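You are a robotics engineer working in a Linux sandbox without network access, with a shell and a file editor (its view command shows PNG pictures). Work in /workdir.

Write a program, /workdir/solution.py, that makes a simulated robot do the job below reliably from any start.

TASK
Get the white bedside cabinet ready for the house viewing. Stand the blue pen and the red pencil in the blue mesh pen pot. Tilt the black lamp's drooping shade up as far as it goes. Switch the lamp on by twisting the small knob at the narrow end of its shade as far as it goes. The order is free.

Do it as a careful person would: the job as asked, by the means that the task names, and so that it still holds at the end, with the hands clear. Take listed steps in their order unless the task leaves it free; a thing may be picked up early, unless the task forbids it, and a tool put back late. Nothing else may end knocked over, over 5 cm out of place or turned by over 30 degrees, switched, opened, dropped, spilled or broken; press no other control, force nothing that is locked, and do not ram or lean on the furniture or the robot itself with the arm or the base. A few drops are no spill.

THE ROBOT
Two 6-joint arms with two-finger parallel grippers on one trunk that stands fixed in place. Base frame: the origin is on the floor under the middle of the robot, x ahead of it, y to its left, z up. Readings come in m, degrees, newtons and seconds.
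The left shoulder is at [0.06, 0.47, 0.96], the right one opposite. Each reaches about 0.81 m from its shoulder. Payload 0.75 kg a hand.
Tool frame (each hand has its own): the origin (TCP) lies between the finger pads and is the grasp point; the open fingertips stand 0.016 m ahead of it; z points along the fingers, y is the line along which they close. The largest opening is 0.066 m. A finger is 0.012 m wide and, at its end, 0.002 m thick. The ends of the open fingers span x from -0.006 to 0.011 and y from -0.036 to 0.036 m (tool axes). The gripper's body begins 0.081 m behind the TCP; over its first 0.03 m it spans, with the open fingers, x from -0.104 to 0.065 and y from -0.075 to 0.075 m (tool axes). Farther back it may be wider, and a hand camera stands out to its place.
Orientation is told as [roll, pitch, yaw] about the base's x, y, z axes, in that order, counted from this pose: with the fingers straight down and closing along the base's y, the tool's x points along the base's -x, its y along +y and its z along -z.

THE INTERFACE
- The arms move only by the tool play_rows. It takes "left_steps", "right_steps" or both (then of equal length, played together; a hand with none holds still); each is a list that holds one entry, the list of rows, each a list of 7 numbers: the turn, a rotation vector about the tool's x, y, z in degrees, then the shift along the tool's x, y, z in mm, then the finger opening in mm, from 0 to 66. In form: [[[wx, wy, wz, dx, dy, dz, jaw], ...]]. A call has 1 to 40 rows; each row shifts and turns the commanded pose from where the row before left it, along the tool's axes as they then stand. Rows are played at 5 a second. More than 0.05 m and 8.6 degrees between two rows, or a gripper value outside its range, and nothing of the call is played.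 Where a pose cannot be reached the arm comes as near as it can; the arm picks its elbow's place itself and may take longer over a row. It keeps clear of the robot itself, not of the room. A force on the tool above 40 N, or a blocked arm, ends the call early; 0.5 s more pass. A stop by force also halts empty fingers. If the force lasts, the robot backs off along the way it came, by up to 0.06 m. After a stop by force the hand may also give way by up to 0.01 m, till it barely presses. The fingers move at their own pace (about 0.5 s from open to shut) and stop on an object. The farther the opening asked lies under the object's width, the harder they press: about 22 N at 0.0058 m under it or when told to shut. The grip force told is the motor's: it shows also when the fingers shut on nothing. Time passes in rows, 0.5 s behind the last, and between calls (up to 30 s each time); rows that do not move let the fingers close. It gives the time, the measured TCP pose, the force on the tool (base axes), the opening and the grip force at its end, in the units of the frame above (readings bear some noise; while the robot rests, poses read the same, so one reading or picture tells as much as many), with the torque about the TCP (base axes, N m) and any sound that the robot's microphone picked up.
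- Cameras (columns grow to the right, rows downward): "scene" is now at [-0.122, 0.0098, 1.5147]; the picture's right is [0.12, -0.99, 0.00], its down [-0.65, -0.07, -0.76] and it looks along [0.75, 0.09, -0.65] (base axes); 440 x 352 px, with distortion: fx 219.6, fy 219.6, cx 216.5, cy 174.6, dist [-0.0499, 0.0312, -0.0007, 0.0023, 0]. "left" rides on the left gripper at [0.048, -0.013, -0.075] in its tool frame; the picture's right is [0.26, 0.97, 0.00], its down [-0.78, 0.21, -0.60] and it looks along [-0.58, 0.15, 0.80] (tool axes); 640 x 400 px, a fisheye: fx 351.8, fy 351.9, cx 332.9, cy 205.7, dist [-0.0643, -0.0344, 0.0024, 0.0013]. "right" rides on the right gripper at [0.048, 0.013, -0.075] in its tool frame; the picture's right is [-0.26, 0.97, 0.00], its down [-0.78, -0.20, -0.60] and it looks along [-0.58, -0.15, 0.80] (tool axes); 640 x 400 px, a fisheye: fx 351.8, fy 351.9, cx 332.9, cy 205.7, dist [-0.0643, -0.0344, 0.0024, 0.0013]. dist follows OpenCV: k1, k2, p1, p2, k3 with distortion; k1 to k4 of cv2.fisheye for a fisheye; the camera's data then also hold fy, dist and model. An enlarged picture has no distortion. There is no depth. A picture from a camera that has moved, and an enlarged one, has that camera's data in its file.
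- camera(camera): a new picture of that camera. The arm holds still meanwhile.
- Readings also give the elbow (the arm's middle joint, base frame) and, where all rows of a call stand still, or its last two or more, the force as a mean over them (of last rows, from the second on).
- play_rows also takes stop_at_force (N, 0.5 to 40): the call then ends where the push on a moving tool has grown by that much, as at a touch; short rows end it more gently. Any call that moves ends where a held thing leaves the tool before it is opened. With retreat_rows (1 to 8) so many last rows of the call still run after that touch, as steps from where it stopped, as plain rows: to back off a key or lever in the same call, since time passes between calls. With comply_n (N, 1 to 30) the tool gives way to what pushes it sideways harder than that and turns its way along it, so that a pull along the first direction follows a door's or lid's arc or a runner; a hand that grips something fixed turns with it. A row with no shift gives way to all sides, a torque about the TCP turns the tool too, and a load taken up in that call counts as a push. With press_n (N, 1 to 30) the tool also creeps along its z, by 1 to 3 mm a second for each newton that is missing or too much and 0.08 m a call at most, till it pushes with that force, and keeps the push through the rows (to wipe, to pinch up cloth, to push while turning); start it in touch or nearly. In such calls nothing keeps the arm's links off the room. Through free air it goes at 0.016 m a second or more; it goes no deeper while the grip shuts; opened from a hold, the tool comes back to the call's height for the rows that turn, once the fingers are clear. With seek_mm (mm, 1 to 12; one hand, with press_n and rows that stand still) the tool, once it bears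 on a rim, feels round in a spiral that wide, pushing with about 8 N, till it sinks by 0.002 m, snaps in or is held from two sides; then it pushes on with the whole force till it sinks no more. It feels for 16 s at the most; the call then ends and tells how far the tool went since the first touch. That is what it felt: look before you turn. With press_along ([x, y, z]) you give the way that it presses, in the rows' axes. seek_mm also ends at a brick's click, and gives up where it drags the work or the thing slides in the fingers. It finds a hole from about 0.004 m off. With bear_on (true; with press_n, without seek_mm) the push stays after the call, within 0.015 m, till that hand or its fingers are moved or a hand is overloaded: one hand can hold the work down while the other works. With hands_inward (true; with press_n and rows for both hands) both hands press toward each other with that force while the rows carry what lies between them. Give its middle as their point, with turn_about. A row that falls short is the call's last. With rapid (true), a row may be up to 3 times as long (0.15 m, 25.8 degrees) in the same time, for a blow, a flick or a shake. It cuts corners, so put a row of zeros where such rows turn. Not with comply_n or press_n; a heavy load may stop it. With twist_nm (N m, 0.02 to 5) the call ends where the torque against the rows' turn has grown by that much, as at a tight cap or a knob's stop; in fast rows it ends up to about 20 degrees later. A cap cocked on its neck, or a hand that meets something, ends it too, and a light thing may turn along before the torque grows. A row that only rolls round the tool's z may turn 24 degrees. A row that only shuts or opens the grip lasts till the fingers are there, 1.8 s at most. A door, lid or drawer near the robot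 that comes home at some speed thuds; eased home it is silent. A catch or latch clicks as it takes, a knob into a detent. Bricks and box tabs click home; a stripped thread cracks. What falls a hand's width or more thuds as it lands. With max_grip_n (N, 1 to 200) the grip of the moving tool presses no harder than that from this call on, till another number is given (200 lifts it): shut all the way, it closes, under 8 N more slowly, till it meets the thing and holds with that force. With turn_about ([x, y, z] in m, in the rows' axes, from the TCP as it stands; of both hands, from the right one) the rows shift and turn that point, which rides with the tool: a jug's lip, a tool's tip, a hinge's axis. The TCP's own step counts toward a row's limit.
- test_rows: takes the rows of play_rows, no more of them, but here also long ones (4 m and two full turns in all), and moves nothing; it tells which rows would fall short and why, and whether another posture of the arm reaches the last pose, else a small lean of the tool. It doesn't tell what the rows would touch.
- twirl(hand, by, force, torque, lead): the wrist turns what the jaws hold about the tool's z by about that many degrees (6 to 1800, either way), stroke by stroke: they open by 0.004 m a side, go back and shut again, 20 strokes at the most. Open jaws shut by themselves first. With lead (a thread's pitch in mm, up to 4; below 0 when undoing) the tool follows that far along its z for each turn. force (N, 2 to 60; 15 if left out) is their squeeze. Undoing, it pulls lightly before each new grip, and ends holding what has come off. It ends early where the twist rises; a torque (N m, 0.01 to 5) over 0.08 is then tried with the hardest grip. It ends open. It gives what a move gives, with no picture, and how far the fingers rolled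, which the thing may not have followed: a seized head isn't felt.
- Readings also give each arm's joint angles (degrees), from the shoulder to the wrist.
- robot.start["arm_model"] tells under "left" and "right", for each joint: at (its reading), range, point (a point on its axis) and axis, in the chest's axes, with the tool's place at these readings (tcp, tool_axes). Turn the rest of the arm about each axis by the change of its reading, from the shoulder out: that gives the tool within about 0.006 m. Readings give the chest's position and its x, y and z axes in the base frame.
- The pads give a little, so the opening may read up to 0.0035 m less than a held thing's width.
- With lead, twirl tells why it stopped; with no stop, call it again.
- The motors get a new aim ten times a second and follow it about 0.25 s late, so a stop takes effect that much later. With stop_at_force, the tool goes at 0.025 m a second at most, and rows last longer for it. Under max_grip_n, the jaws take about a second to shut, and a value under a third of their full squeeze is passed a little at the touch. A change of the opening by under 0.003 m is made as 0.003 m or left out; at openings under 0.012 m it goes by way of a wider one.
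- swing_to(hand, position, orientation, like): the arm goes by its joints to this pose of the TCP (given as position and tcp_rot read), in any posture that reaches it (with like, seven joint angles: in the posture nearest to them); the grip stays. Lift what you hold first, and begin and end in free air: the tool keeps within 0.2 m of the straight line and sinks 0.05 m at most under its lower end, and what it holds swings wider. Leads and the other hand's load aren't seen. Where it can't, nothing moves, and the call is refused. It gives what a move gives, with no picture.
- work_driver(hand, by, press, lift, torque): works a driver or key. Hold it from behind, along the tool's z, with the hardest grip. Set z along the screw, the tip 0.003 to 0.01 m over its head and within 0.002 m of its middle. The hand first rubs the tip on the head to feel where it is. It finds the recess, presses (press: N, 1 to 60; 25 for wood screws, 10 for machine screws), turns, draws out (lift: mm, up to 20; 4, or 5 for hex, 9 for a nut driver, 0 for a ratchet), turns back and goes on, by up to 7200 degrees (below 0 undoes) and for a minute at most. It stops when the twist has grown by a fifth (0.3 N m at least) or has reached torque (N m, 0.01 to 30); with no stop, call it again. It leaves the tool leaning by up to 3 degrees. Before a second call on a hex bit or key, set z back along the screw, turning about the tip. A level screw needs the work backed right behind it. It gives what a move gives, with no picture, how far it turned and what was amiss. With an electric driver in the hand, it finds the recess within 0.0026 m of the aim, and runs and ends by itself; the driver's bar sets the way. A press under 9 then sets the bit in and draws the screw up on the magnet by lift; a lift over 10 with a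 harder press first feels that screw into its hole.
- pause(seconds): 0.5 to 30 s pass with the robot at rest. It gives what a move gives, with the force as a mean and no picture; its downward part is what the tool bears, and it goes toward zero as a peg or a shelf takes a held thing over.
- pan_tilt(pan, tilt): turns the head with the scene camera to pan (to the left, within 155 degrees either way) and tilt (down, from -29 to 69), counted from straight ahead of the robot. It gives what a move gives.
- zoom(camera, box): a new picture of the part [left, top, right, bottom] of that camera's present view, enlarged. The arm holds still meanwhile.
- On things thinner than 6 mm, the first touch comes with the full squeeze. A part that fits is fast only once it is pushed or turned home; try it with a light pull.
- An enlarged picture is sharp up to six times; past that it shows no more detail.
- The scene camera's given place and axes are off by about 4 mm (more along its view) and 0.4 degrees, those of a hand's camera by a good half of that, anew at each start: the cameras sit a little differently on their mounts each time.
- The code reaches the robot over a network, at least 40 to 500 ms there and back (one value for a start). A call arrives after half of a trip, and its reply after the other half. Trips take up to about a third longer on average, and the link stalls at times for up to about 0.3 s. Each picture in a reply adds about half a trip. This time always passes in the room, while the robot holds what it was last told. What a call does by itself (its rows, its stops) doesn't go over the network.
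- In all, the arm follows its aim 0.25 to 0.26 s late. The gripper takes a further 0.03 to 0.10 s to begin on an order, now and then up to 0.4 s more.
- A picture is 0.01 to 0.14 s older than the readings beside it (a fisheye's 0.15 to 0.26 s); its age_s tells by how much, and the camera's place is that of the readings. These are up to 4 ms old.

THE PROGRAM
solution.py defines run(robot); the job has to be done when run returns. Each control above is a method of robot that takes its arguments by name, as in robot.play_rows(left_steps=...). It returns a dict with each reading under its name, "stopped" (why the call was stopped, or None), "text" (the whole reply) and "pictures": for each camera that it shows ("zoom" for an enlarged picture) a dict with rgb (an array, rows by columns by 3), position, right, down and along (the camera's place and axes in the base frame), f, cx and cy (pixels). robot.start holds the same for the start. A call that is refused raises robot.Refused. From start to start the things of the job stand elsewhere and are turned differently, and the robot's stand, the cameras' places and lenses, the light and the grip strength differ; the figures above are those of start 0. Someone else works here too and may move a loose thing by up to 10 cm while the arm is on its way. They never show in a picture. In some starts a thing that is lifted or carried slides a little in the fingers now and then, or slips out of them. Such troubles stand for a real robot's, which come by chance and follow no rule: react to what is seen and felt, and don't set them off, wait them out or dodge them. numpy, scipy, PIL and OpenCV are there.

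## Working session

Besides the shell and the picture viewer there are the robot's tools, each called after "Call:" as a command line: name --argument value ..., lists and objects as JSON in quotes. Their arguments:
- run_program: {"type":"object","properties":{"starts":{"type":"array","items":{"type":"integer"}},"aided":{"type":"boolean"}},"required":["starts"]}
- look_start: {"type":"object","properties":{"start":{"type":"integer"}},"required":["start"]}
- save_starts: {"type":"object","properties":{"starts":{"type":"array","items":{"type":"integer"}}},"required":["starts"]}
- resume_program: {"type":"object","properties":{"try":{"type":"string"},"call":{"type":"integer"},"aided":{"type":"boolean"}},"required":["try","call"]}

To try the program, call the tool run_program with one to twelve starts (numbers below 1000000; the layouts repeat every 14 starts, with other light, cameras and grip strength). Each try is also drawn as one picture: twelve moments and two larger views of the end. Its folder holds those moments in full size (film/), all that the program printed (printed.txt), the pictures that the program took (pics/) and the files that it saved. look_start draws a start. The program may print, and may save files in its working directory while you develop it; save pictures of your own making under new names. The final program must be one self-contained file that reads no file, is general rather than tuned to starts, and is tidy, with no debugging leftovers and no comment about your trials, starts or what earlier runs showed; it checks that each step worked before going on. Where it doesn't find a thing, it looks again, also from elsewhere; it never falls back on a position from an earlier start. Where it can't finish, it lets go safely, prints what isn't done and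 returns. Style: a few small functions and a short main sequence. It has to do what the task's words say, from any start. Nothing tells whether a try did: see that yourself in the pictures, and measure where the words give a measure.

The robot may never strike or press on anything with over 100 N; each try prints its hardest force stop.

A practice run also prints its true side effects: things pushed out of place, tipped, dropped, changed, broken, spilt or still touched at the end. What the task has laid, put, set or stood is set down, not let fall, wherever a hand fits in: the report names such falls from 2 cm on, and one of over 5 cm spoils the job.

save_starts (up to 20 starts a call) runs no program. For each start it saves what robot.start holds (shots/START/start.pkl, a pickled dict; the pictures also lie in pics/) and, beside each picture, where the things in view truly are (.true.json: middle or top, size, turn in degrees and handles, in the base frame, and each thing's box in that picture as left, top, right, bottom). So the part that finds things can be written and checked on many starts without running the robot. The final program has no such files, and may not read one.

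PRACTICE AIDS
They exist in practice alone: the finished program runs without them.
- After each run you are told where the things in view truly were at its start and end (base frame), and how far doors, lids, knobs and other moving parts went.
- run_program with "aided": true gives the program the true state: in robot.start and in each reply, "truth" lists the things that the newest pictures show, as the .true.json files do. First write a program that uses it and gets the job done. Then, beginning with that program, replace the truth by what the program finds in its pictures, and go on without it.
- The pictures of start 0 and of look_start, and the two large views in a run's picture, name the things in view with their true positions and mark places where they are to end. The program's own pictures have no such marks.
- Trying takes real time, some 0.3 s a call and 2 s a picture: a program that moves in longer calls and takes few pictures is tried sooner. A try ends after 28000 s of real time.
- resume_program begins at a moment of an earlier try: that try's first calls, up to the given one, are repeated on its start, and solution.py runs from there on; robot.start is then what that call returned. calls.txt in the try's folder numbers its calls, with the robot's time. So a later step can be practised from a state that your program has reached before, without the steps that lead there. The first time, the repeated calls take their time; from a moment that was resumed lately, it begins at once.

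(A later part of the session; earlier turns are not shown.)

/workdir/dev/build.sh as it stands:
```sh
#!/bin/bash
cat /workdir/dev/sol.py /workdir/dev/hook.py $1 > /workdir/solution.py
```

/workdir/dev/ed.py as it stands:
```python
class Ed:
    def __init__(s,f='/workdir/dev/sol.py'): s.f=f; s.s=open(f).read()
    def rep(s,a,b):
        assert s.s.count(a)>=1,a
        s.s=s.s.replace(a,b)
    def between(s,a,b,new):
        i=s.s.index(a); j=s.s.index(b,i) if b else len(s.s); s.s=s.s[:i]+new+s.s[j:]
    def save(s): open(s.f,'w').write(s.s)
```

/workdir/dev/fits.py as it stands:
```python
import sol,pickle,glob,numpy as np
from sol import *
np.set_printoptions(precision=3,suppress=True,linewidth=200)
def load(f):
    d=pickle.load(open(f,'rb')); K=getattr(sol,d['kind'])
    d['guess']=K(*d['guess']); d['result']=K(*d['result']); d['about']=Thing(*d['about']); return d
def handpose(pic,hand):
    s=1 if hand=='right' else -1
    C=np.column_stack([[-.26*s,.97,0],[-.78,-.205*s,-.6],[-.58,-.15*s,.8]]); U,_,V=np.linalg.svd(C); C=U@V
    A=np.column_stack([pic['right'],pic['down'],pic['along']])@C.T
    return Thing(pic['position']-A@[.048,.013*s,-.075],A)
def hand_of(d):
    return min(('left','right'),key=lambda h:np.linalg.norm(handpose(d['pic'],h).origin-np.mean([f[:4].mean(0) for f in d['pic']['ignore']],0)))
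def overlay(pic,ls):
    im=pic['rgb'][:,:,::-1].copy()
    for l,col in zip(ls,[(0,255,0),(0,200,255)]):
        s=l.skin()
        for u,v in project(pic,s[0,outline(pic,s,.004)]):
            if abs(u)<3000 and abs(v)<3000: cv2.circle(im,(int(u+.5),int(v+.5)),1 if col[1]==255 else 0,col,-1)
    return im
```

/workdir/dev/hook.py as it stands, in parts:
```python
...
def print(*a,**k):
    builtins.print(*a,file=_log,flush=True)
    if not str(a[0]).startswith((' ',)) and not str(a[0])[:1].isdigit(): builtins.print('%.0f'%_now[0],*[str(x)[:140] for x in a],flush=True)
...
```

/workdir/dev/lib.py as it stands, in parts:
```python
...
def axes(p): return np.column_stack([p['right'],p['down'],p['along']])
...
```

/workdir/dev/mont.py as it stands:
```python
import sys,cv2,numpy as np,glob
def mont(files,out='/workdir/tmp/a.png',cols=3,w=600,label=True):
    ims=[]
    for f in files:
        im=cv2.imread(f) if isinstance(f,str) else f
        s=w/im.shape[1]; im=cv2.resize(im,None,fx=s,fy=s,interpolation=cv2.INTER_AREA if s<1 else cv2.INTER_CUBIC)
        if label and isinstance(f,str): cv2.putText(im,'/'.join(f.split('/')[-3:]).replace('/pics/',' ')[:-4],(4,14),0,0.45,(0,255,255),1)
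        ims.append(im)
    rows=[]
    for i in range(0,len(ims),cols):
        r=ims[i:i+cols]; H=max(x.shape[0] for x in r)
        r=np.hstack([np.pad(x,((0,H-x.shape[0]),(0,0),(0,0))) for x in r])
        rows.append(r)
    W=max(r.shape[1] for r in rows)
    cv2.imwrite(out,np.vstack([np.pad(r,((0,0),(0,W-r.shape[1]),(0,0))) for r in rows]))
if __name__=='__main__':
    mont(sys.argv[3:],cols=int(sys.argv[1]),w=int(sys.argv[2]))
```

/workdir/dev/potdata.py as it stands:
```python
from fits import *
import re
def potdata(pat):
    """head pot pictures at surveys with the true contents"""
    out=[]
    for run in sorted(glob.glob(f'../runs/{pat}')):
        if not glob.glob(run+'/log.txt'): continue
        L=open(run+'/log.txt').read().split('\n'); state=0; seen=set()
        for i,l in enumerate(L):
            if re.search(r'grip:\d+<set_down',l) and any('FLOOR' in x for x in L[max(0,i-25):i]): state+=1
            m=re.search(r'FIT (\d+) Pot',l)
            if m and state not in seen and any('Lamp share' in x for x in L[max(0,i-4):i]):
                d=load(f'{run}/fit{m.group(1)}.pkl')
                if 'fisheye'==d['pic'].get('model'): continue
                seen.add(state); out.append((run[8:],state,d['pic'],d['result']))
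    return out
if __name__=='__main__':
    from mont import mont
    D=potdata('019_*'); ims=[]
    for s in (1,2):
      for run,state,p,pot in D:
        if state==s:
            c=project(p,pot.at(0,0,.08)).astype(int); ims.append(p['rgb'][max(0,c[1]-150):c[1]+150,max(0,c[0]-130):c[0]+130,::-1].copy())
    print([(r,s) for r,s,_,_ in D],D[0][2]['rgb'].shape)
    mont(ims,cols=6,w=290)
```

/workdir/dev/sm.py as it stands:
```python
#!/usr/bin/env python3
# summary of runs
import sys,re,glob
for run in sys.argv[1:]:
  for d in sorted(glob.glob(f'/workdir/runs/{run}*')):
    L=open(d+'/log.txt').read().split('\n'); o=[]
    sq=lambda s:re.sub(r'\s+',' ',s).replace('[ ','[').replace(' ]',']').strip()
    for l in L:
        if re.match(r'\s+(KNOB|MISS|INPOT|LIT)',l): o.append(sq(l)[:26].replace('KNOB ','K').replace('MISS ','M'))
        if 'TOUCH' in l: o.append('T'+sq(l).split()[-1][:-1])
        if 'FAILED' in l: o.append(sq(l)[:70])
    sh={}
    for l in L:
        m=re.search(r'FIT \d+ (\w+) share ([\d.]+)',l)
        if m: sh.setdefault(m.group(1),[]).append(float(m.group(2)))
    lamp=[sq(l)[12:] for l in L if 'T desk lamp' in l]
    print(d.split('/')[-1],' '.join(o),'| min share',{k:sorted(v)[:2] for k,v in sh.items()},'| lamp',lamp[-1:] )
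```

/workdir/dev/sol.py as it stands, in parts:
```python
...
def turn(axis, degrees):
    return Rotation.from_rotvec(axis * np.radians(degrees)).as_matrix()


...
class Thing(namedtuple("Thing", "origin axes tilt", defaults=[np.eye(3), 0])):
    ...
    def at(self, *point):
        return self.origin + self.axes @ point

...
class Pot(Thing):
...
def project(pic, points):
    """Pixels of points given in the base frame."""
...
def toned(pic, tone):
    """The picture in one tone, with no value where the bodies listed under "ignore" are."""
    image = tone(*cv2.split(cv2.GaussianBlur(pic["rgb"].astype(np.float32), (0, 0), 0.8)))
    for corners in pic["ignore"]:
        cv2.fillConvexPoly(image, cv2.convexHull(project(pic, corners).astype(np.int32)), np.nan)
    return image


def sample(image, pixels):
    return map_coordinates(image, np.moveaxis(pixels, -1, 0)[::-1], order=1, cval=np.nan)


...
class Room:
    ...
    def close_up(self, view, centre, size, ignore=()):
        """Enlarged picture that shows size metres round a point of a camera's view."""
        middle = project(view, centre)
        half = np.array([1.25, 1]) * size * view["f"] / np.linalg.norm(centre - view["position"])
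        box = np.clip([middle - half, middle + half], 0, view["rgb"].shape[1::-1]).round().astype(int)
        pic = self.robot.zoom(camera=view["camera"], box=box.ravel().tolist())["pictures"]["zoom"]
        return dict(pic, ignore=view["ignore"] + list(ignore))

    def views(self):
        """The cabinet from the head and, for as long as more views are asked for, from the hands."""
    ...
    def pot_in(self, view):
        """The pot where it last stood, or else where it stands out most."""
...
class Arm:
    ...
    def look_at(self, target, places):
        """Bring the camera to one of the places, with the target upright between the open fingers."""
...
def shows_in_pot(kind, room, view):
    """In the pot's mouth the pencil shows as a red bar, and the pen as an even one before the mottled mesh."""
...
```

```bash
cd /workdir/dev; for r in 023_start113 023_start106 023_start104 021_start110; do echo $r; grep -E "Lamp share|T lamp shade" ../runs/$r/log.txt | sed -E 's/moved mm.*tilt/tilt/; s/cap moved.*//' | awk '{$1=$1};1' | tail -32 | cut -c1-90 | paste - - ; done
```

```text
023_start113
FIT 05 Lamp share 0.97 at [ 0.4898 -0.0231 0.729 ] tilt -28.4	T lamp shade [0.447, 0.049, 0.986] -28.3 None None
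T lamp shade [0.456, 0.052, 0.986] -28.4 None None	T lamp shade [0.462, 0.054, 0.986] -28.1 None None
T lamp shade [0.464, 0.055, 0.987] -26.7 None None	T lamp shade [0.464, 0.059, 1.039] 25.9 None None
T lamp shade [0.466, 0.055, 1.047] 35.0 None None	T lamp shade [0.466, 0.055, 1.047] 34.9 None None
T lamp shade [0.466, 0.053, 1.047] 34.9 None None	T lamp shade [0.466, 0.052, 1.047] 34.9 None None
FIT 06 Lamp share 0.87 at [ 0.4657 -0.0439 0.7194] tilt 36.6	FIT 08 Lamp share 0.86 at [ 0.4656 -0.0439 0.7196] tilt 36.7
FIT 33 Lamp share 0.86 at [ 0.4654 -0.0439 0.7197] tilt 36.8	FIT 42 Lamp share 0.87 at [ 0.4652 -0.0439 0.72 ] tilt 36.9
FIT 63 Lamp share 0.86 at [ 0.4655 -0.0439 0.7196] tilt 36.9	FIT 72 Lamp share 0.86 at [ 0.4655 -0.0439 0.7197] tilt 36.8
FIT 74 Lamp share 0.82 at [ 0.4545 -0.0576 0.7167] tilt 36.5	FIT 75 Lamp share 0.88 at [ 0.4543 -0.0589 0.7179] tilt 36.5
FIT 76 Lamp share 0.87 at [ 0.4608 -0.0575 0.7175] tilt 36.6	FIT 77 Lamp share 0.89 at [ 0.4586 -0.0578 0.7183] tilt 36.6
T lamp shade [0.465, 0.053, 1.047] 33.9 None None	T lamp shade [0.467, 0.053, 1.046] 33.9 None None
T lamp shade [0.466, 0.053, 1.046] 33.8 None None	FIT 78 Lamp share 0.89 at [ 0.4564 -0.0632 0.7196] tilt 36.6
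T lamp shade [0.465, 0.053, 1.046] 33.5 None None	T lamp shade [0.467, 0.054, 1.046] 33.4 None None
T lamp shade [0.466, 0.053, 1.046] 33.3 None None	FIT 79 Lamp share 0.96 at [ 0.4683 -0.0442 0.7159] tilt 33.3
FIT 81 Lamp share 0.96 at [ 0.4683 -0.0442 0.7158] tilt 33.3	FIT 83 Lamp share 0.97 at [ 0.4684 -0.0442 0.7157] tilt 33.2
FIT 88 Lamp share 0.97 at [ 0.4684 -0.0442 0.7158] tilt 33.3	FIT 93 Lamp share 0.97 at [ 0.4684 -0.0442 0.7157] tilt 33.2
023_start106
FIT 03 Lamp share 0.88 at [ 0.5021 -0.1004 0.7232] tilt -27.9	FIT 04 Lamp share 0.81 at [ 0.5049 -0.0948 0.7219] tilt -27.9
T lamp shade [0.498, 0.0, 0.986] -28.1 None None	T lamp shade [0.499, 0.0, 0.986] -28.1 None None
T lamp shade [0.499, 0.001, 0.986] -28.2 None None	FIT 05 Lamp share 0.94 at [ 0.5045 -0.1165 0.7244] tilt -28.0
T lamp shade [0.499, 0.001, 0.986] -28.3 None None	T lamp shade [0.504, 0.007, 1.045] 32.1 None None
T lamp shade [0.518, 0.004, 1.047] 35.0 None None	T lamp shade [0.518, 0.004, 1.047] 34.9 None None
T lamp shade [0.518, 0.002, 1.047] 34.9 None None	FIT 06 Lamp share 0.96 at [ 0.5241 -0.0901 0.717 ] tilt 34.9
FIT 08 Lamp share 0.96 at [ 0.5241 -0.0901 0.7169] tilt 34.8	FIT 33 Lamp share 0.96 at [ 0.5243 -0.0901 0.7168] tilt 34.8
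FIT 42 Lamp share 0.96 at [ 0.5241 -0.0901 0.7169] tilt 34.8	FIT 63 Lamp share 0.96 at [ 0.5242 -0.0901 0.7168] tilt 34.8
FIT 72 Lamp share 0.96 at [ 0.5242 -0.0901 0.7169] tilt 34.8	FIT 74 Lamp share 0.85 at [ 0.5163 -0.0909 0.7239] tilt 35.2
FIT 75 Lamp share 0.86 at [ 0.5205 -0.0916 0.7212] tilt 35.3	FIT 76 Lamp share 0.87 at [ 0.5292 -0.0925 0.7176] tilt 35.3
FIT 77 Lamp share 0.86 at [ 0.5294 -0.0924 0.718 ] tilt 35.3	FIT 78 Lamp share 0.86 at [ 0.5299 -0.0924 0.7178] tilt 35.3
T lamp shade [0.516, 0.002, 1.047] 34.1 None None	T lamp shade [0.518, 0.002, 1.046] 34.1 None None
FIT 79 Lamp share 0.86 at [ 0.5281 -0.0969 0.7185] tilt 35.3	T lamp shade [0.517, 0.002, 1.046] 33.7 None None
T lamp shade [0.518, 0.002, 1.046] 33.6 None None	FIT 80 Lamp share 0.95 at [ 0.5239 -0.0905 0.7172] tilt 34.1
FIT 82 Lamp share 0.94 at [ 0.5239 -0.0905 0.7172] tilt 34.3	FIT 84 Lamp share 0.95 at [ 0.5239 -0.0905 0.7172] tilt 34.2
FIT 89 Lamp share 0.94 at [ 0.5238 -0.0905 0.7173] tilt 34.3	FIT 94 Lamp share 0.95 at [ 0.5239 -0.0905 0.7172] tilt 34.3
023_start104
FIT 04 Lamp share 0.86 at [ 0.4437 -0.1033 0.7089] tilt -28.6	T lamp shade [0.447, -0.002, 0.986] -28.0 None None
T lamp shade [0.447, -0.001, 0.986] -28.0 None None	T lamp shade [0.447, 0.0, 0.986] -28.1 None None
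T lamp shade [0.447, 0.0, 0.986] -28.2 None None	FIT 05 Lamp share 0.93 at [ 0.4549 -0.1011 0.7244] tilt -28.6
T lamp shade [0.448, 0.0, 0.986] -28.2 None None	T lamp shade [0.448, 0.0, 0.986] -28.3 None None
T lamp shade [0.448, 0.0, 0.986] -28.4 None None	T lamp shade [0.452, 0.004, 1.047] 35.0 None None
T lamp shade [0.465, 0.004, 1.048] 35.0 None None	T lamp shade [0.464, 0.006, 1.047] 35.0 None None
T lamp shade [0.464, 0.006, 1.047] 34.9 None None	T lamp shade [0.464, 0.004, 1.047] 34.9 None None
FIT 06 Lamp share 0.92 at [ 0.4636 -0.1 0.7076] tilt 34.3	FIT 08 Lamp share 0.93 at [ 0.4641 -0.1001 0.7067] tilt 34.1
FIT 34 Lamp share 0.92 at [ 0.4642 -0.1001 0.7066] tilt 34.1	FIT 43 Lamp share 0.93 at [ 0.4642 -0.1001 0.7066] tilt 34.0
FIT 64 Lamp share 0.91 at [ 0.4643 -0.1001 0.7065] tilt 34.0	FIT 73 Lamp share 0.93 at [ 0.4642 -0.1001 0.7066] tilt 34.1
FIT 75 Lamp share 0.75 at [ 0.4325 -0.0901 0.6991] tilt 33.9	FIT 76 Lamp share 0.86 at [ 0.4387 -0.0964 0.7029] tilt 33.9
FIT 77 Lamp share 0.82 at [ 0.4426 -0.0995 0.7033] tilt 34.0	FIT 78 Lamp share 0.83 at [ 0.4427 -0.0992 0.7042] tilt 34.0
T lamp shade [0.464, 0.004, 1.047] 35.0 None None	FIT 79 Lamp share 0.83 at [ 0.4435 -0.0987 0.7039] tilt 34.0
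T lamp shade [0.464, 0.004, 1.047] 34.9 None None	FIT 80 Lamp share 0.92 at [ 0.4668 -0.1007 0.7039] tilt 33.7
FIT 82 Lamp share 0.93 at [ 0.4665 -0.1006 0.7042] tilt 33.9	FIT 84 Lamp share 0.90 at [ 0.4664 -0.1006 0.7043] tilt 34.1
FIT 89 Lamp share 0.92 at [ 0.4664 -0.1006 0.7044] tilt 34.1	FIT 94 Lamp share 0.92 at [ 0.4656 -0.1005 0.7054] tilt 34.5
021_start110
T lamp shade [0.448, -0.001, 0.986] -28.3 None None	T lamp shade [0.448, -0.001, 0.986] -28.4 None None
T lamp shade [0.449, -0.001, 0.986] -28.4 None None	T lamp shade [0.456, 0.004, 1.047] 35.0 None None
T lamp shade [0.469, 0.003, 1.048] 35.0 None None	T lamp shade [0.469, 0.004, 1.047] 35.0 None None
T lamp shade [0.469, 0.004, 1.047] 34.9 None None	T lamp shade [0.469, 0.002, 1.047] 34.9 None None
T lamp shade [0.469, 0.002, 1.047] 34.8 None None	FIT 06 Lamp share 0.97 at [ 0.4728 -0.1021 0.7202] tilt 34.8
FIT 08 Lamp share 0.97 at [ 0.4728 -0.102 0.7202] tilt 34.7	FIT 16 Lamp share 0.97 at [ 0.4728 -0.102 0.7202] tilt 34.7
FIT 35 Lamp share 0.97 at [ 0.4727 -0.102 0.7203] tilt 34.7	FIT 37 Lamp share 0.97 at [ 0.4728 -0.102 0.7203] tilt 34.7
FIT 56 Lamp share 0.97 at [ 0.4728 -0.102 0.7202] tilt 34.8	FIT 58 Lamp share 0.97 at [ 0.4729 -0.102 0.7201] tilt 34.8
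FIT 60 Lamp share 0.85 at [ 0.4737 -0.0978 0.7289] tilt 35.6	FIT 61 Lamp share 0.90 at [ 0.4713 -0.097 0.7274] tilt 35.6
FIT 62 Lamp share 0.88 at [ 0.4775 -0.0953 0.7255] tilt 35.6	FIT 63 Lamp share 0.87 at [ 0.4766 -0.0959 0.7254] tilt 35.6
FIT 64 Lamp share 0.86 at [ 0.4763 -0.0958 0.7258] tilt 35.6	T lamp shade [0.469, 0.002, 1.047] 34.6 None None
T lamp shade [0.47, 0.003, 1.047] 34.5 None None	T lamp shade [0.469, 0.002, 1.047] 34.5 None None
FIT 65 Lamp share 0.87 at [ 0.4752 -0.0975 0.7262] tilt 35.6	T lamp shade [0.468, 0.002, 1.046] 34.0 None None
T lamp shade [0.469, 0.002, 1.046] 33.9 None None	FIT 66 Lamp share 0.96 at [ 0.4731 -0.1023 0.7203] tilt 34.1
FIT 68 Lamp share 0.95 at [ 0.4731 -0.1024 0.7202] tilt 34.1	FIT 70 Lamp share 0.96 at [ 0.4731 -0.1024 0.7203] tilt 34.1
FIT 72 Lamp share 0.95 at [ 0.4732 -0.1024 0.7202] tilt 34.1	FIT 74 Lamp share 0.96 at [ 0.4731 -0.1024 0.7202] tilt 34.1
```

```bash
cd /workdir/dev; python3 sm.py 023 | sed 's/LIT 0.99[0-9]*/LIT/g' | cut -c1-420; cat > t33.py <<'E'
from fits import *
import io,contextlib,sys
from mont import mont
ims=[];rows={}
for f in sorted(glob.glob('../runs/02[3-9]*/pot_*.pkl')):
    d=pickle.load(open(f,'rb')); pot=Pot(*d['pot']); p=d['pic']
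    class R: pot_in=staticmethod(lambda v:pot); close_up=staticmethod(lambda *a:p)
    b=io.StringIO()
    with contextlib.redirect_stdout(b): shows_in_pot(Pen,R,None)
    rows.setdefault((d['state'],f.split('/')[2]),[]).append('%d:'%d['view']+'/'.join(b.getvalue().split()[2:]))
    if d['state']==2:
        c=project(p,pot.at(0,0,.08)).astype(int)+200; im=np.pad(p['rgb'],((200,200),(200,200),(0,0))); ims.append(im[c[1]-160:c[1]+160,c[0]-150:c[0]+150,::-1].copy())
for k in sorted(rows): print(k,rows[k])
mont(ims,cols=8,w=230)
E
python3 t33.py
```

```text
023_start104 T-1.7 M[0.7 0.2 0.2] INPOT Pen 0.0 0.07 T1.4 M[2.2 1. 1.1] INPOT Pencil 0.7 0.07 K[-0.9 -0.7 0.5] K[-0.5 0.2 0.3] LIT INPOT Pen 0.7 0.05 INPOT Pencil 0.7 0.06 LIT | min share {'Lamp': [0.75, 0.81], 'Pot': [0.24, 0.24], 'Pen': [0.0, 0.0], 'Pencil': [0.0, 0.0]} | lamp ['[0.468, -0.092, 0.871] None -87.0 0']
023_start106 T-1.8 M[1.1 0.6 0.2] INPOT Pen 0.0 0.08 T3.7 M[5. 1.1 2.7] INPOT Pencil 0.67 0.06 K[1.2 -2. 0.5] K[0.8 -1.2 -0.5] K[-0.3 0. 0.] LIT INPOT Pen 0.6 0.06 INPOT Pencil 0.63 0.06 LIT | min share {'Lamp': [0.81, 0.85], 'Pot': [0.7, 0.74], 'Pen': [0.0, 0.0], 'Pencil': [0.0, 0.0]} | lamp ['[0.518, -0.094, 0.871] None -90.0 0']
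023_start108 FAILED: the left hand does not see the pen where it was T2.9 M[3.3 1.4 1.6] INPOT Pen 0.0 0.12 T1.7 M[1.9 1.9 0.5] INPOT Pencil 0.87 0.11 K[0.5 -1.1 0.7] K[0.3 0.4 -0.3] LIT INPOT Pen 0.87 0.09 INPOT Pencil 0.87 0.09 LIT | min share {'Lamp': [0.53, 0.77], 'Pot': [0.45, 0.46], 'Pen': [0.0, 0.0], 'Pencil': [0.0, 0.0]} | lamp ['[0.471, -0.094, 0.871] None -92.0 0']
023_start111 T2.8 M[1.3 3.2 0.6] INPOT Pen 0.0 0.18 T2.2 M[0.8 1.4 0.4] INPOT Pencil 1.0 0.02 K[0.8 0.4 -0.2] K[0.3 -0.1 -0.3] LIT INPOT Pen 1.0 0.01 INPOT Pencil 1.0 0.02 LIT | min share {'Lamp': [0.66, 0.8], 'Pot': [0.02, 0.3], 'Pen': [0.0, 0.0], 'Pencil': [0.0, 0.0]} | lamp ['[0.468, -0.092, 0.871] None -88.0 0']
023_start112 T2.2 M[1.4 0.1 0.3] INPOT Pen 0.0 0.04 FAILED: the left hand does not see the pencil where it was T4.5 M[7.6 1.2 6.3] INPOT Pencil 1.0 0.03 K[-1.2 0.4 0.4] K[-1.2 -0.1 -0.] LIT INPOT Pen 1.0 0.03 INPOT Pencil 1.0 0.03 LIT | min share {'Lamp': [0.77, 0.79], 'Pot': [0.56, 0.57], 'Pen': [0.0, 0.0], 'Pencil': [0.0, 0.0]} | lamp ['[0.466, -0.093, 0.871] None -89.0 0']
023_start113 T1.3 M[3.6 0.5 0.9] INPOT Pen 0.0 0.04 T5.3 M[5.2 1.3 2.7] INPOT Pencil 1.0 0.05 K[0.3 0.1 0.1] K[-0.3 1.6 0.1] LIT INPOT Pen 1.0 0.03 INPOT Pencil 1.0 0.03 LIT | min share {'Lamp': [0.7, 0.82], 'Pot': [0.6, 0.6], 'Pen': [0.0, 0.0], 'Pencil': [0.0, 0.0]} | lamp ['[0.468, -0.043, 0.871] None -89.0 0']
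023_start114 T-0.6 M[0.9 1.2 0.3] INPOT Pen 0.0 0.07 T0.7 M[3.9 2. 1.9] INPOT Pencil 1.0 0.05 K[-5.5 -0.2 -0.] K[0.1 -1.6 -1.1] K[-0.7 0.4 0.3] K[0.2 0.3 -0.4] LIT INPOT Pen 1.0 0.05 INPOT Pencil 1.0 0.04 LIT | min share {'Lamp': [0.8, 0.83], 'Pot': [0.23, 0.23], 'Pen': [0.0, 0.0], 'Pencil': [0.0, 0.0]} | lamp ['[0.516, -0.091, 0.871] None -90.0 0']
023_start115 T2.5 M[1.6 2.5 0.7] INPOT Pen 0.0 0.06 T3.3 M[5.7 1.7 3.] INPOT Pencil 0.67 0.04 K[-1.4 0.6 0.3] K[-0.2 0.6 0.4] LIT INPOT Pen 0.67 0.04 INPOT Pencil 0.67 0.06 LIT | min share {'Lamp': [0.8, 0.8], 'Pot': [0.41, 0.45], 'Pen': [0.0, 0.0], 'Pencil': [0.0, 0.0]} | lamp ['[0.469, -0.095, 0.871] None -91.0 0']
(0, '023_start104') ['0:0.0/0.49', '1:0.0/0.18', '2:0.0/nan', '3:0.0/0.09']
(0, '023_start106') ['0:0.0/0.47', '1:0.0/0.08', '2:0.0/0.36', '3:0.0/0.05']
(0, '023_start108') ['0:0.0/0.46', '1:0.0/nan', '2:0.0/0.08', '3:0.0/0.07']
(0, '023_start111') ['0:0.0/0.44', '1:0.0/nan', '2:0.0/0.46', '3:0.0/0.04']
(0, '023_start112') ['0:0.0/0.43', '1:0.0/0.13', '2:0.0/0.43', '3:0.0/0.04']
(0, '023_start113') ['0:0.0/0.47', '1:0.0/0.21', '2:0.0/nan', '3:0.0/0.06']
(0, '023_start114') ['0:0.0/0.47', '1:0.0/nan', '2:0.0/0.49', '3:0.0/0.04']
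(0, '023_start115') ['0:0.0/0.51', '1:0.07/0.21', '2:0.0/nan', '3:0.0/0.04']
(1, '023_start104') ['0:0.0/0.1', '1:0.0/0.11', '2:0.0/nan', '3:0.0/0.07']
(1, '023_start106') ['0:0.0/0.08', '1:0.0/0.06', '2:0.0/0.06', '3:0.0/0.07']
(1, '023_start108') ['0:0.0/0.13', '1:0.0/nan', '2:0.0/0.29', '3:0.0/0.04']
(1, '023_start111') ['0:0.0/0.17', '1:0.0/nan', '2:0.0/0.09', '3:0.0/0.04']
(1, '023_start112') ['0:0.0/0.04', '1:0.0/0.08', '2:0.0/0.04', '3:0.0/0.04']
(1, '023_start113') ['0:0.0/0.04', '1:0.0/0.06', '2:0.0/nan', '3:0.0/0.05']
(1, '023_start114') ['0:0.0/0.07', '1:0.0/nan', '2:0.0/0.05', '3:0.0/0.05']
(1, '023_start115') ['0:0.0/0.05', '1:0.07/0.1', '2:0.0/nan', '3:0.0/0.06']
(2, '023_start104') ['0:0.67/0.09', '1:1.0/0.06', '2:0.7/nan', '3:1.0/0.08']
(2, '023_start106') ['0:0.67/0.06', '1:1.0/0.05', '2:0.53/0.06', '3:0.23/0.05']
(2, '023_start108') ['0:0.87/0.11', '1:1.0/nan', '2:1.0/0.31', '3:1.0/0.04']
(2, '023_start111') ['0:1.0/0.02', '1:1.0/nan', '2:1.0/0.02', '3:0.13/0.04']
(2, '023_start112') ['0:1.0/0.03', '1:1.0/0.06', '2:0.83/0.04', '3:0.0/0.04']
(2, '023_start113') ['0:1.0/0.04', '1:1.0/0.08', '2:0.0/nan', '3:0.87/0.06']
(2, '023_start114') ['0:1.0/0.05', '1:1.0/nan', '2:1.0/0.06', '3:0.0/0.04']
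(2, '023_start115') ['0:0.67/0.04', '1:1.0/0.07', '2:0.0/nan', '3:1.0/0.05']
```

View /workdir/tmp/a.png

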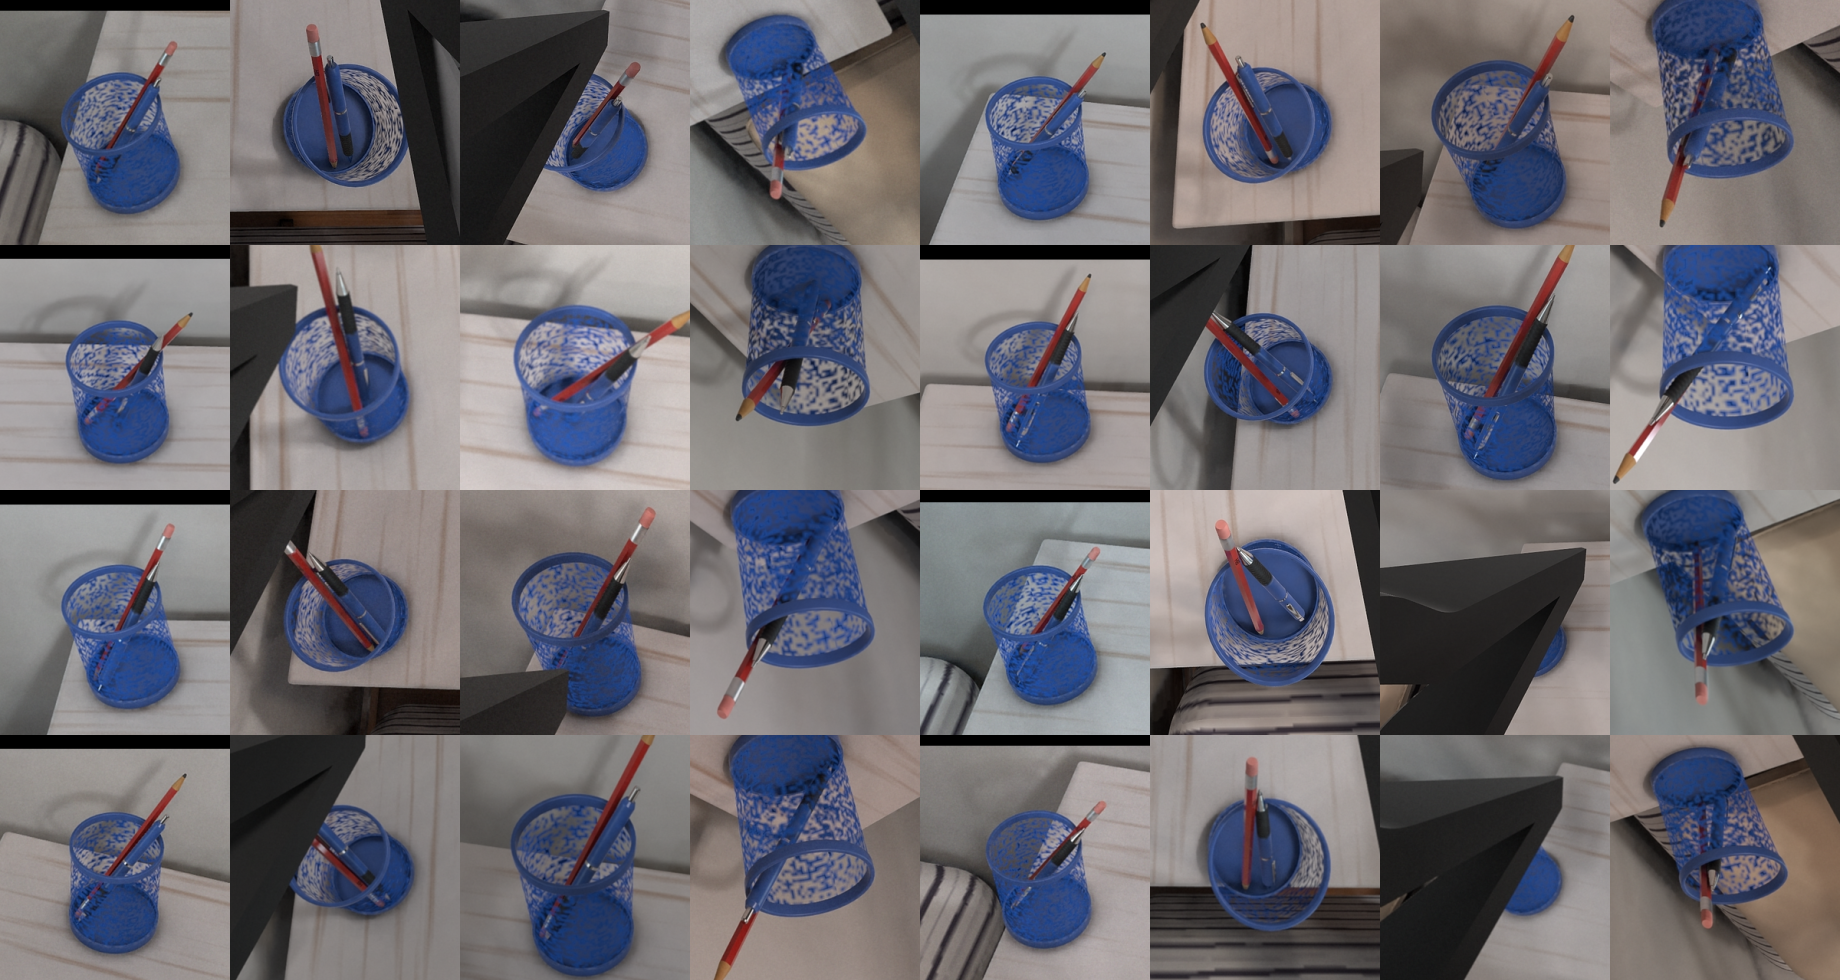

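```bash
cd /workdir/dev; cat > t34.py <<'E'
from fits import *
rows={}
middles = np.mgrid[-30:31:2, -30:31:2, :1].T.reshape(-1, 1, 1, 3)
bar = np.moveaxis(np.mgrid[-9:10:2, -2:3:2, :1][..., 0], 0, -1)
bars = np.vstack([middles + bar @ turn(Z, yaw) for yaw in range(0, 180, 8)]) / 1000
bars = bars[np.linalg.norm(bars, axis=-1).max((1, 2)) < Pot.RADIUS - 0.005]
for f in sorted(glob.glob('../runs/02[3-9]*/pot_*.pkl')):
    d=pickle.load(open(f,'rb')); pot=Pot(*d['pot']); pic=d['pic']
    pixels = project(pic, pot.at(0, 0, Pot.HEIGHT) + bars @ pot.axes.T)
    top=sample(toned(pic,lambda *c:np.max(c,axis=0)),pixels)
    q=np.nan_to_num(np.percentile(top,80,axis=(1,2)),nan=999).min()/np.nanmedian(top)
    rows.setdefault((d['state'],f.split('/')[2]),[]).append('%d:%.2f'%(d['view'],q))
for k in sorted(rows): print(k,rows[k])
E
python3 t34.py 2>&1 | grep -v Warn
```

```text
  q=np.nan_to_num(np.percentile(top,80,axis=(1,2)),nan=999).min()/np.nanmedian(top)
(0, '023_start104') ['0:0.78', '1:0.60', '2:0.87', '3:0.62']
(0, '023_start106') ['0:0.81', '1:0.85', '2:0.81', '3:0.72']
(0, '023_start108') ['0:0.70', '1:0.63', '2:0.71', '3:0.72']
(0, '023_start111') ['0:0.85', '1:0.73', '2:0.80', '3:0.63']
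(0, '023_start112') ['0:0.83', '1:0.85', '2:0.80', '3:0.69']
(0, '023_start113') ['0:0.79', '1:0.69', '2:nan', '3:0.79']
(0, '023_start114') ['0:0.82', '1:0.81', '2:0.81', '3:0.66']
(0, '023_start115') ['0:0.89', '1:0.51', '2:nan', '3:0.68']
(1, '023_start104') ['0:0.75', '1:0.62', '2:0.94', '3:0.62']
(1, '023_start106') ['0:0.83', '1:0.45', '2:0.73', '3:0.72']
(1, '023_start108') ['0:0.29', '1:0.39', '2:0.31', '3:0.21']
(1, '023_start111') ['0:0.36', '1:0.76', '2:0.31', '3:0.36']
(1, '023_start112') ['0:0.33', '1:0.37', '2:0.25', '3:0.35']
(1, '023_start113') ['0:0.29', '1:0.46', '2:nan', '3:0.53']
(1, '023_start114') ['0:0.83', '1:0.84', '2:0.83', '3:0.64']
(1, '023_start115') ['0:0.36', '1:0.55', '2:nan', '3:0.64']
(2, '023_start104') ['0:0.69', '1:0.63', '2:0.92', '3:0.52']
(2, '023_start106') ['0:0.82', '1:0.45', '2:0.79', '3:0.72']
(2, '023_start108') ['0:0.30', '1:0.53', '2:0.32', '3:0.22']
(2, '023_start111') ['0:0.38', '1:0.44', '2:0.32', '3:0.35']
(2, '023_start112') ['0:0.34', '1:0.38', '2:0.25', '3:0.36']
(2, '023_start113') ['0:0.30', '1:0.49', '2:nan', '3:0.45']
(2, '023_start114') ['0:0.86', '1:0.80', '2:0.83', '3:0.64']
(2, '023_start115') ['0:0.37', '1:0.56', '2:nan', '3:0.46']
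```

```bash
cd /workdir/dev; cat > t34.py <<'E'
from fits import *
import warnings; warnings.simplefilter('ignore')
rows={}
middles = np.mgrid[-30:31:2, -30:31:2, :1].T.reshape(-1, 1, 1, 3)
bar = np.moveaxis(np.mgrid[-9:10:2, -2:3:2, :1][..., 0], 0, -1)
bars = np.vstack([middles + bar @ turn(Z, yaw) for yaw in range(0, 180, 8)]) / 1000
bars = bars[np.linalg.norm(bars, axis=-1).max((1, 2)) < Pot.RADIUS - 0.005]
for f in sorted(glob.glob('../runs/02[3-9]*/pot_*.pkl')):
    d=pickle.load(open(f,'rb')); pot=Pot(*d['pot']); pic=d['pic']
    pixels = project(pic, pot.at(0, 0, Pot.HEIGHT) + bars @ pot.axes.T)
    top=sample(toned(pic,lambda *c:np.max(c,axis=0)),pixels); sat=sample(toned(pic,lambda *c:np.ptp(c,axis=0)),pixels)
    m=np.nanmedian(top)
    q=np.nan_to_num(((top+2*sat)/m).mean((1,2)),nan=999).min()
    rows.setdefault((d['state'],f.split('/')[2]),[]).append('%d:%.2f/%.2f'%(d['view'],q,np.nan_to_num(((top<.8*m)&(sat<.2*m)).mean((1,2))).max()))
for k in sorted(rows): print(k,rows[k])
E
python3 t34.py
```

```text
(0, '023_start104') ['0:1.16/0.37', '1:0.99/0.57', '2:1.65/0.00', '3:1.13/0.13']
(0, '023_start106') ['0:1.21/0.40', '1:1.20/0.30', '2:1.02/0.53', '3:1.18/0.07']
(0, '023_start108') ['0:1.14/0.40', '1:1.15/0.03', '2:1.08/0.27', '3:1.04/0.50']
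(0, '023_start111') ['0:1.07/0.47', '1:1.40/0.20', '2:1.11/0.60', '3:1.15/0.07']
(0, '023_start112') ['0:1.22/0.43', '1:1.22/0.13', '2:1.16/0.13', '3:1.14/0.00']
(0, '023_start113') ['0:1.20/0.50', '1:1.08/0.30', '2:999.00/0.00', '3:1.08/0.57']
(0, '023_start114') ['0:0.98/0.57', '1:1.48/0.03', '2:0.97/0.70', '3:1.17/0.17']
(0, '023_start115') ['0:1.25/0.50', '1:0.77/0.93', '2:999.00/0.00', '3:1.02/0.50']
(1, '023_start104') ['0:1.18/0.37', '1:0.74/0.67', '2:1.47/0.43', '3:1.01/0.40']
(1, '023_start106') ['0:1.23/0.40', '1:0.57/0.87', '2:1.18/0.43', '3:1.00/0.60']
(1, '023_start108') ['0:0.32/1.00', '1:0.56/0.83', '2:0.33/1.00', '3:0.21/1.00']
(1, '023_start111') ['0:0.39/1.00', '1:0.90/0.73', '2:0.32/1.00', '3:0.32/1.00']
(1, '023_start112') ['0:0.37/1.00', '1:0.37/1.00', '2:0.26/1.00', '3:0.34/1.00']
(1, '023_start113') ['0:0.38/1.00', '1:0.55/0.97', '2:999.00/0.00', '3:0.55/0.97']
(1, '023_start114') ['0:0.98/0.53', '1:1.41/0.40', '2:1.00/0.57', '3:1.16/0.17']
(1, '023_start115') ['0:0.38/1.00', '1:0.62/0.87', '2:999.00/0.00', '3:0.70/0.73']
(2, '023_start104') ['0:1.16/0.40', '1:0.74/0.67', '2:1.30/0.43', '3:0.81/0.67']
(2, '023_start106') ['0:1.17/0.50', '1:0.61/0.87', '2:1.07/0.30', '3:1.00/0.57']
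(2, '023_start108') ['0:0.31/1.00', '1:0.57/0.87', '2:0.35/1.00', '3:0.22/1.00']
(2, '023_start111') ['0:0.38/1.00', '1:0.44/1.00', '2:0.32/1.00', '3:0.30/1.00']
(2, '023_start112') ['0:0.39/1.00', '1:0.37/1.00', '2:0.26/1.00', '3:0.36/1.00']
(2, '023_start113') ['0:0.35/1.00', '1:0.61/0.90', '2:999.00/0.00', '3:0.54/0.97']
(2, '023_start114') ['0:1.01/0.43', '1:1.20/0.50', '2:1.04/0.40', '3:1.14/0.20']
(2, '023_start115') ['0:0.39/1.00', '1:0.61/0.90', '2:999.00/0.00', '3:0.55/0.87']
```

```bash
cd /workdir/dev; cat > e35.py <<'E'
from ed import Ed
e=Ed()
e.between('def shows_in_pot(kind, room, view):','def is_in_pot','''def shows_in_pot(kind, room, view):
    """In the pot's mouth the pencil shows as a red bar and the pen's grip as a black one. If that is
    too deep down, the head still sees the pen's barrel as an even bar before the mottled mesh."""
    pot = room.pot_in(view)
    if not pot:
        return False
    middles = np.mgrid[-32:33:2, -32:33:2, :1].T.reshape(-1, 1, 1, 3)
    bar = np.moveaxis(np.mgrid[-9:10:2, -2:3:2, :1][..., 0], 0, -1)
    bars = np.vstack([middles + bar @ turn(Z, yaw) for yaw in range(0, 180, 8)]) / 1000
    bars = bars[np.linalg.norm(bars, axis=-1).max((1, 2)) < Pot.RADIUS - 0.006]
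    pic = room.close_up(view, pot.at(0, 0, Pot.HEIGHT / 2), 0.12)
    pixels = project(pic, pot.at(0, 0, Pot.HEIGHT) + bars @ pot.axes.T)
    red, black, blue = (sample(toned(pic, tone), pixels) for tone in (not_red, not_black, blueness))
    red, black, mottle = (bars.mean((1, 2)) for bars in (red < -0.15, black, np.abs(np.diff(blue, axis=1))))
    print("   INPOT", kind.__name__, red.max().round(2), (np.nanmin(black) / np.nanmedian(black)).round(2), (mottle[red < 0.05].min() / np.median(mottle)).round(2))
    if kind is Pencil:
        return red.max() > 0.25
    return any(black < 0.3 * np.nanmedian(black)) or view is room.head and mottle[red < 0.05].min() < np.median(mottle) / 3


''')
e.rep('''class Thing(namedtuple''','''def not_black(*colours):
    return 3 * np.max(colours, axis=0) - 2 * np.min(colours, axis=0)


def blueness(red, green, blue):
    return blue - red


class Thing(namedtuple''')
e.rep('''    def views(self):
        """The cabinet from the head and, for as long as more views are asked for, from the hands."""''','''    def views(self, target=MIDDLE):
        """The cabinet from the head and, for as long as more views are asked for, from the hands."""''')
e.rep('arm.look_at(self.MIDDLE + 0.08 * Y * arm.side, [','arm.look_at(target, [')
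e.rep('for view in room.views()))','for view in room.views(room.pot.origin)))')
e.save()
E
python3 e35.py; cat > t33b.py <<'E'
from potdata import *
import io,contextlib,sys,warnings
warnings.simplefilter('ignore')
def score(p,pot):
    p=dict(p); p.setdefault('ignore',p.get('fingers',[]))
    class R: head=None; pot_in=staticmethod(lambda v:pot); close_up=staticmethod(lambda *a:p)
    b=io.StringIO()
    with contextlib.redirect_stdout(b): shows_in_pot(Pen,R,None)
    return [float(x) for x in b.getvalue().split()[2:]]
rows={}
for f in sorted(glob.glob('../runs/02[3-9]*/pot_*.pkl')):
    d=pickle.load(open(f,'rb'))
    if d['view']: rows.setdefault((d['state'],d['view']),[]).append(score(d['pic'],Pot(*d['pot']))[1])
for k in sorted(rows): print(k,sorted(rows[k]))
S={0:[],1:[],2:[]}
for run,state,p,pot in [d for pat in ('017_*','019_*','020*','021*','023*') for d in potdata(pat)]:
    if '108' in run and '021' in run: continue
    S[min(state,2)].append((*score(p,pot),run))
for s in S:
    print(s,len(S[s]),'red',sorted(x[0] for x in S[s])[::1 if s==2 else -1][:4],'black',sorted(x[1] for x in S[s])[:3],'mottle',sorted(((x[2],x[1],x[3]) for x in S[s]),reverse=s>0)[:6])
E
python3 t33b.py
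```

```text
(0, 1) [0.38, 0.56, 0.57, 0.67, 0.68, 0.73, 0.75, 0.76]
(0, 2) [0.62, 0.71, 0.75, 0.76, 0.76, 0.83, nan, nan]
(0, 3) [0.64, 0.68, 0.78, 0.79, 0.82, 0.82, 0.83, 0.88]
(1, 1) [0.2, 0.34, 0.34, 0.37, 0.4, 0.45, 0.46, 0.7]
(1, 2) [0.17, 0.22, 0.28, 0.61, 0.78, 0.83, nan, nan]
(1, 3) [0.18, 0.28, 0.36, 0.37, 0.51, 0.7, 0.71, 0.86]
(2, 1) [0.2, 0.22, 0.33, 0.35, 0.36, 0.4, 0.46, 0.64]
(2, 2) [0.17, 0.2, 0.26, 0.62, 0.72, 0.75, nan, nan]
(2, 3) [0.17, 0.26, 0.28, 0.35, 0.42, 0.6, 0.71, 0.86]
0 36 red [0.0, 0.0, 0.0, 0.0] black [0.16, 0.17, 0.64] mottle [(0.02, 0.17, '021_start105'), (0.03, 0.16, '019_start7'), (0.19, 0.66, '020_start9'), (0.3, 0.8, '020_start12'), (0.31, 0.77, '021_start110'), (0.33, 0.84, '020_start8')]
1 36 red [0.0, 0.0, 0.0, 0.0] black [0.21, 0.21, 0.22] mottle [(0.15, 0.29, '020_start13'), (0.12, 0.84, '017_start3'), (0.12, 0.67, '020_start9'), (0.11, 0.72, '021_start107'), (0.11, 0.27, '023_start111'), (0.1, 0.25, '021_start111')]
2 35 red [0.07, 0.47, 0.67, 0.67] black [0.2, 0.21, 0.22] mottle [(0.11, 0.67, '017_start3'), (0.11, 0.65, '021_start107'), (0.09, 0.82, '021_start106'), (0.09, 0.68, '020_start9'), (0.08, 0.25, '020_start13'), (0.08, 0.24, '021_start103')]
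```

```bash
cd /workdir/dev; cat > e36.py <<'E'
from ed import Ed
e=Ed()
e.rep('''    return any(black < 0.3 * np.nanmedian(black)) or view is room.head and mottle[red < 0.05].min() < np.median(mottle) / 3
''','''    even = (red < 0.05) & (mottle < np.nanmedian(mottle) / 4)
    return any(black < np.nanmedian(black) / 3) or (view is room.head and any(even))
''')
e.save()
E
python3 e36.py; ./build.sh none.py
```

```text
(no output)
```

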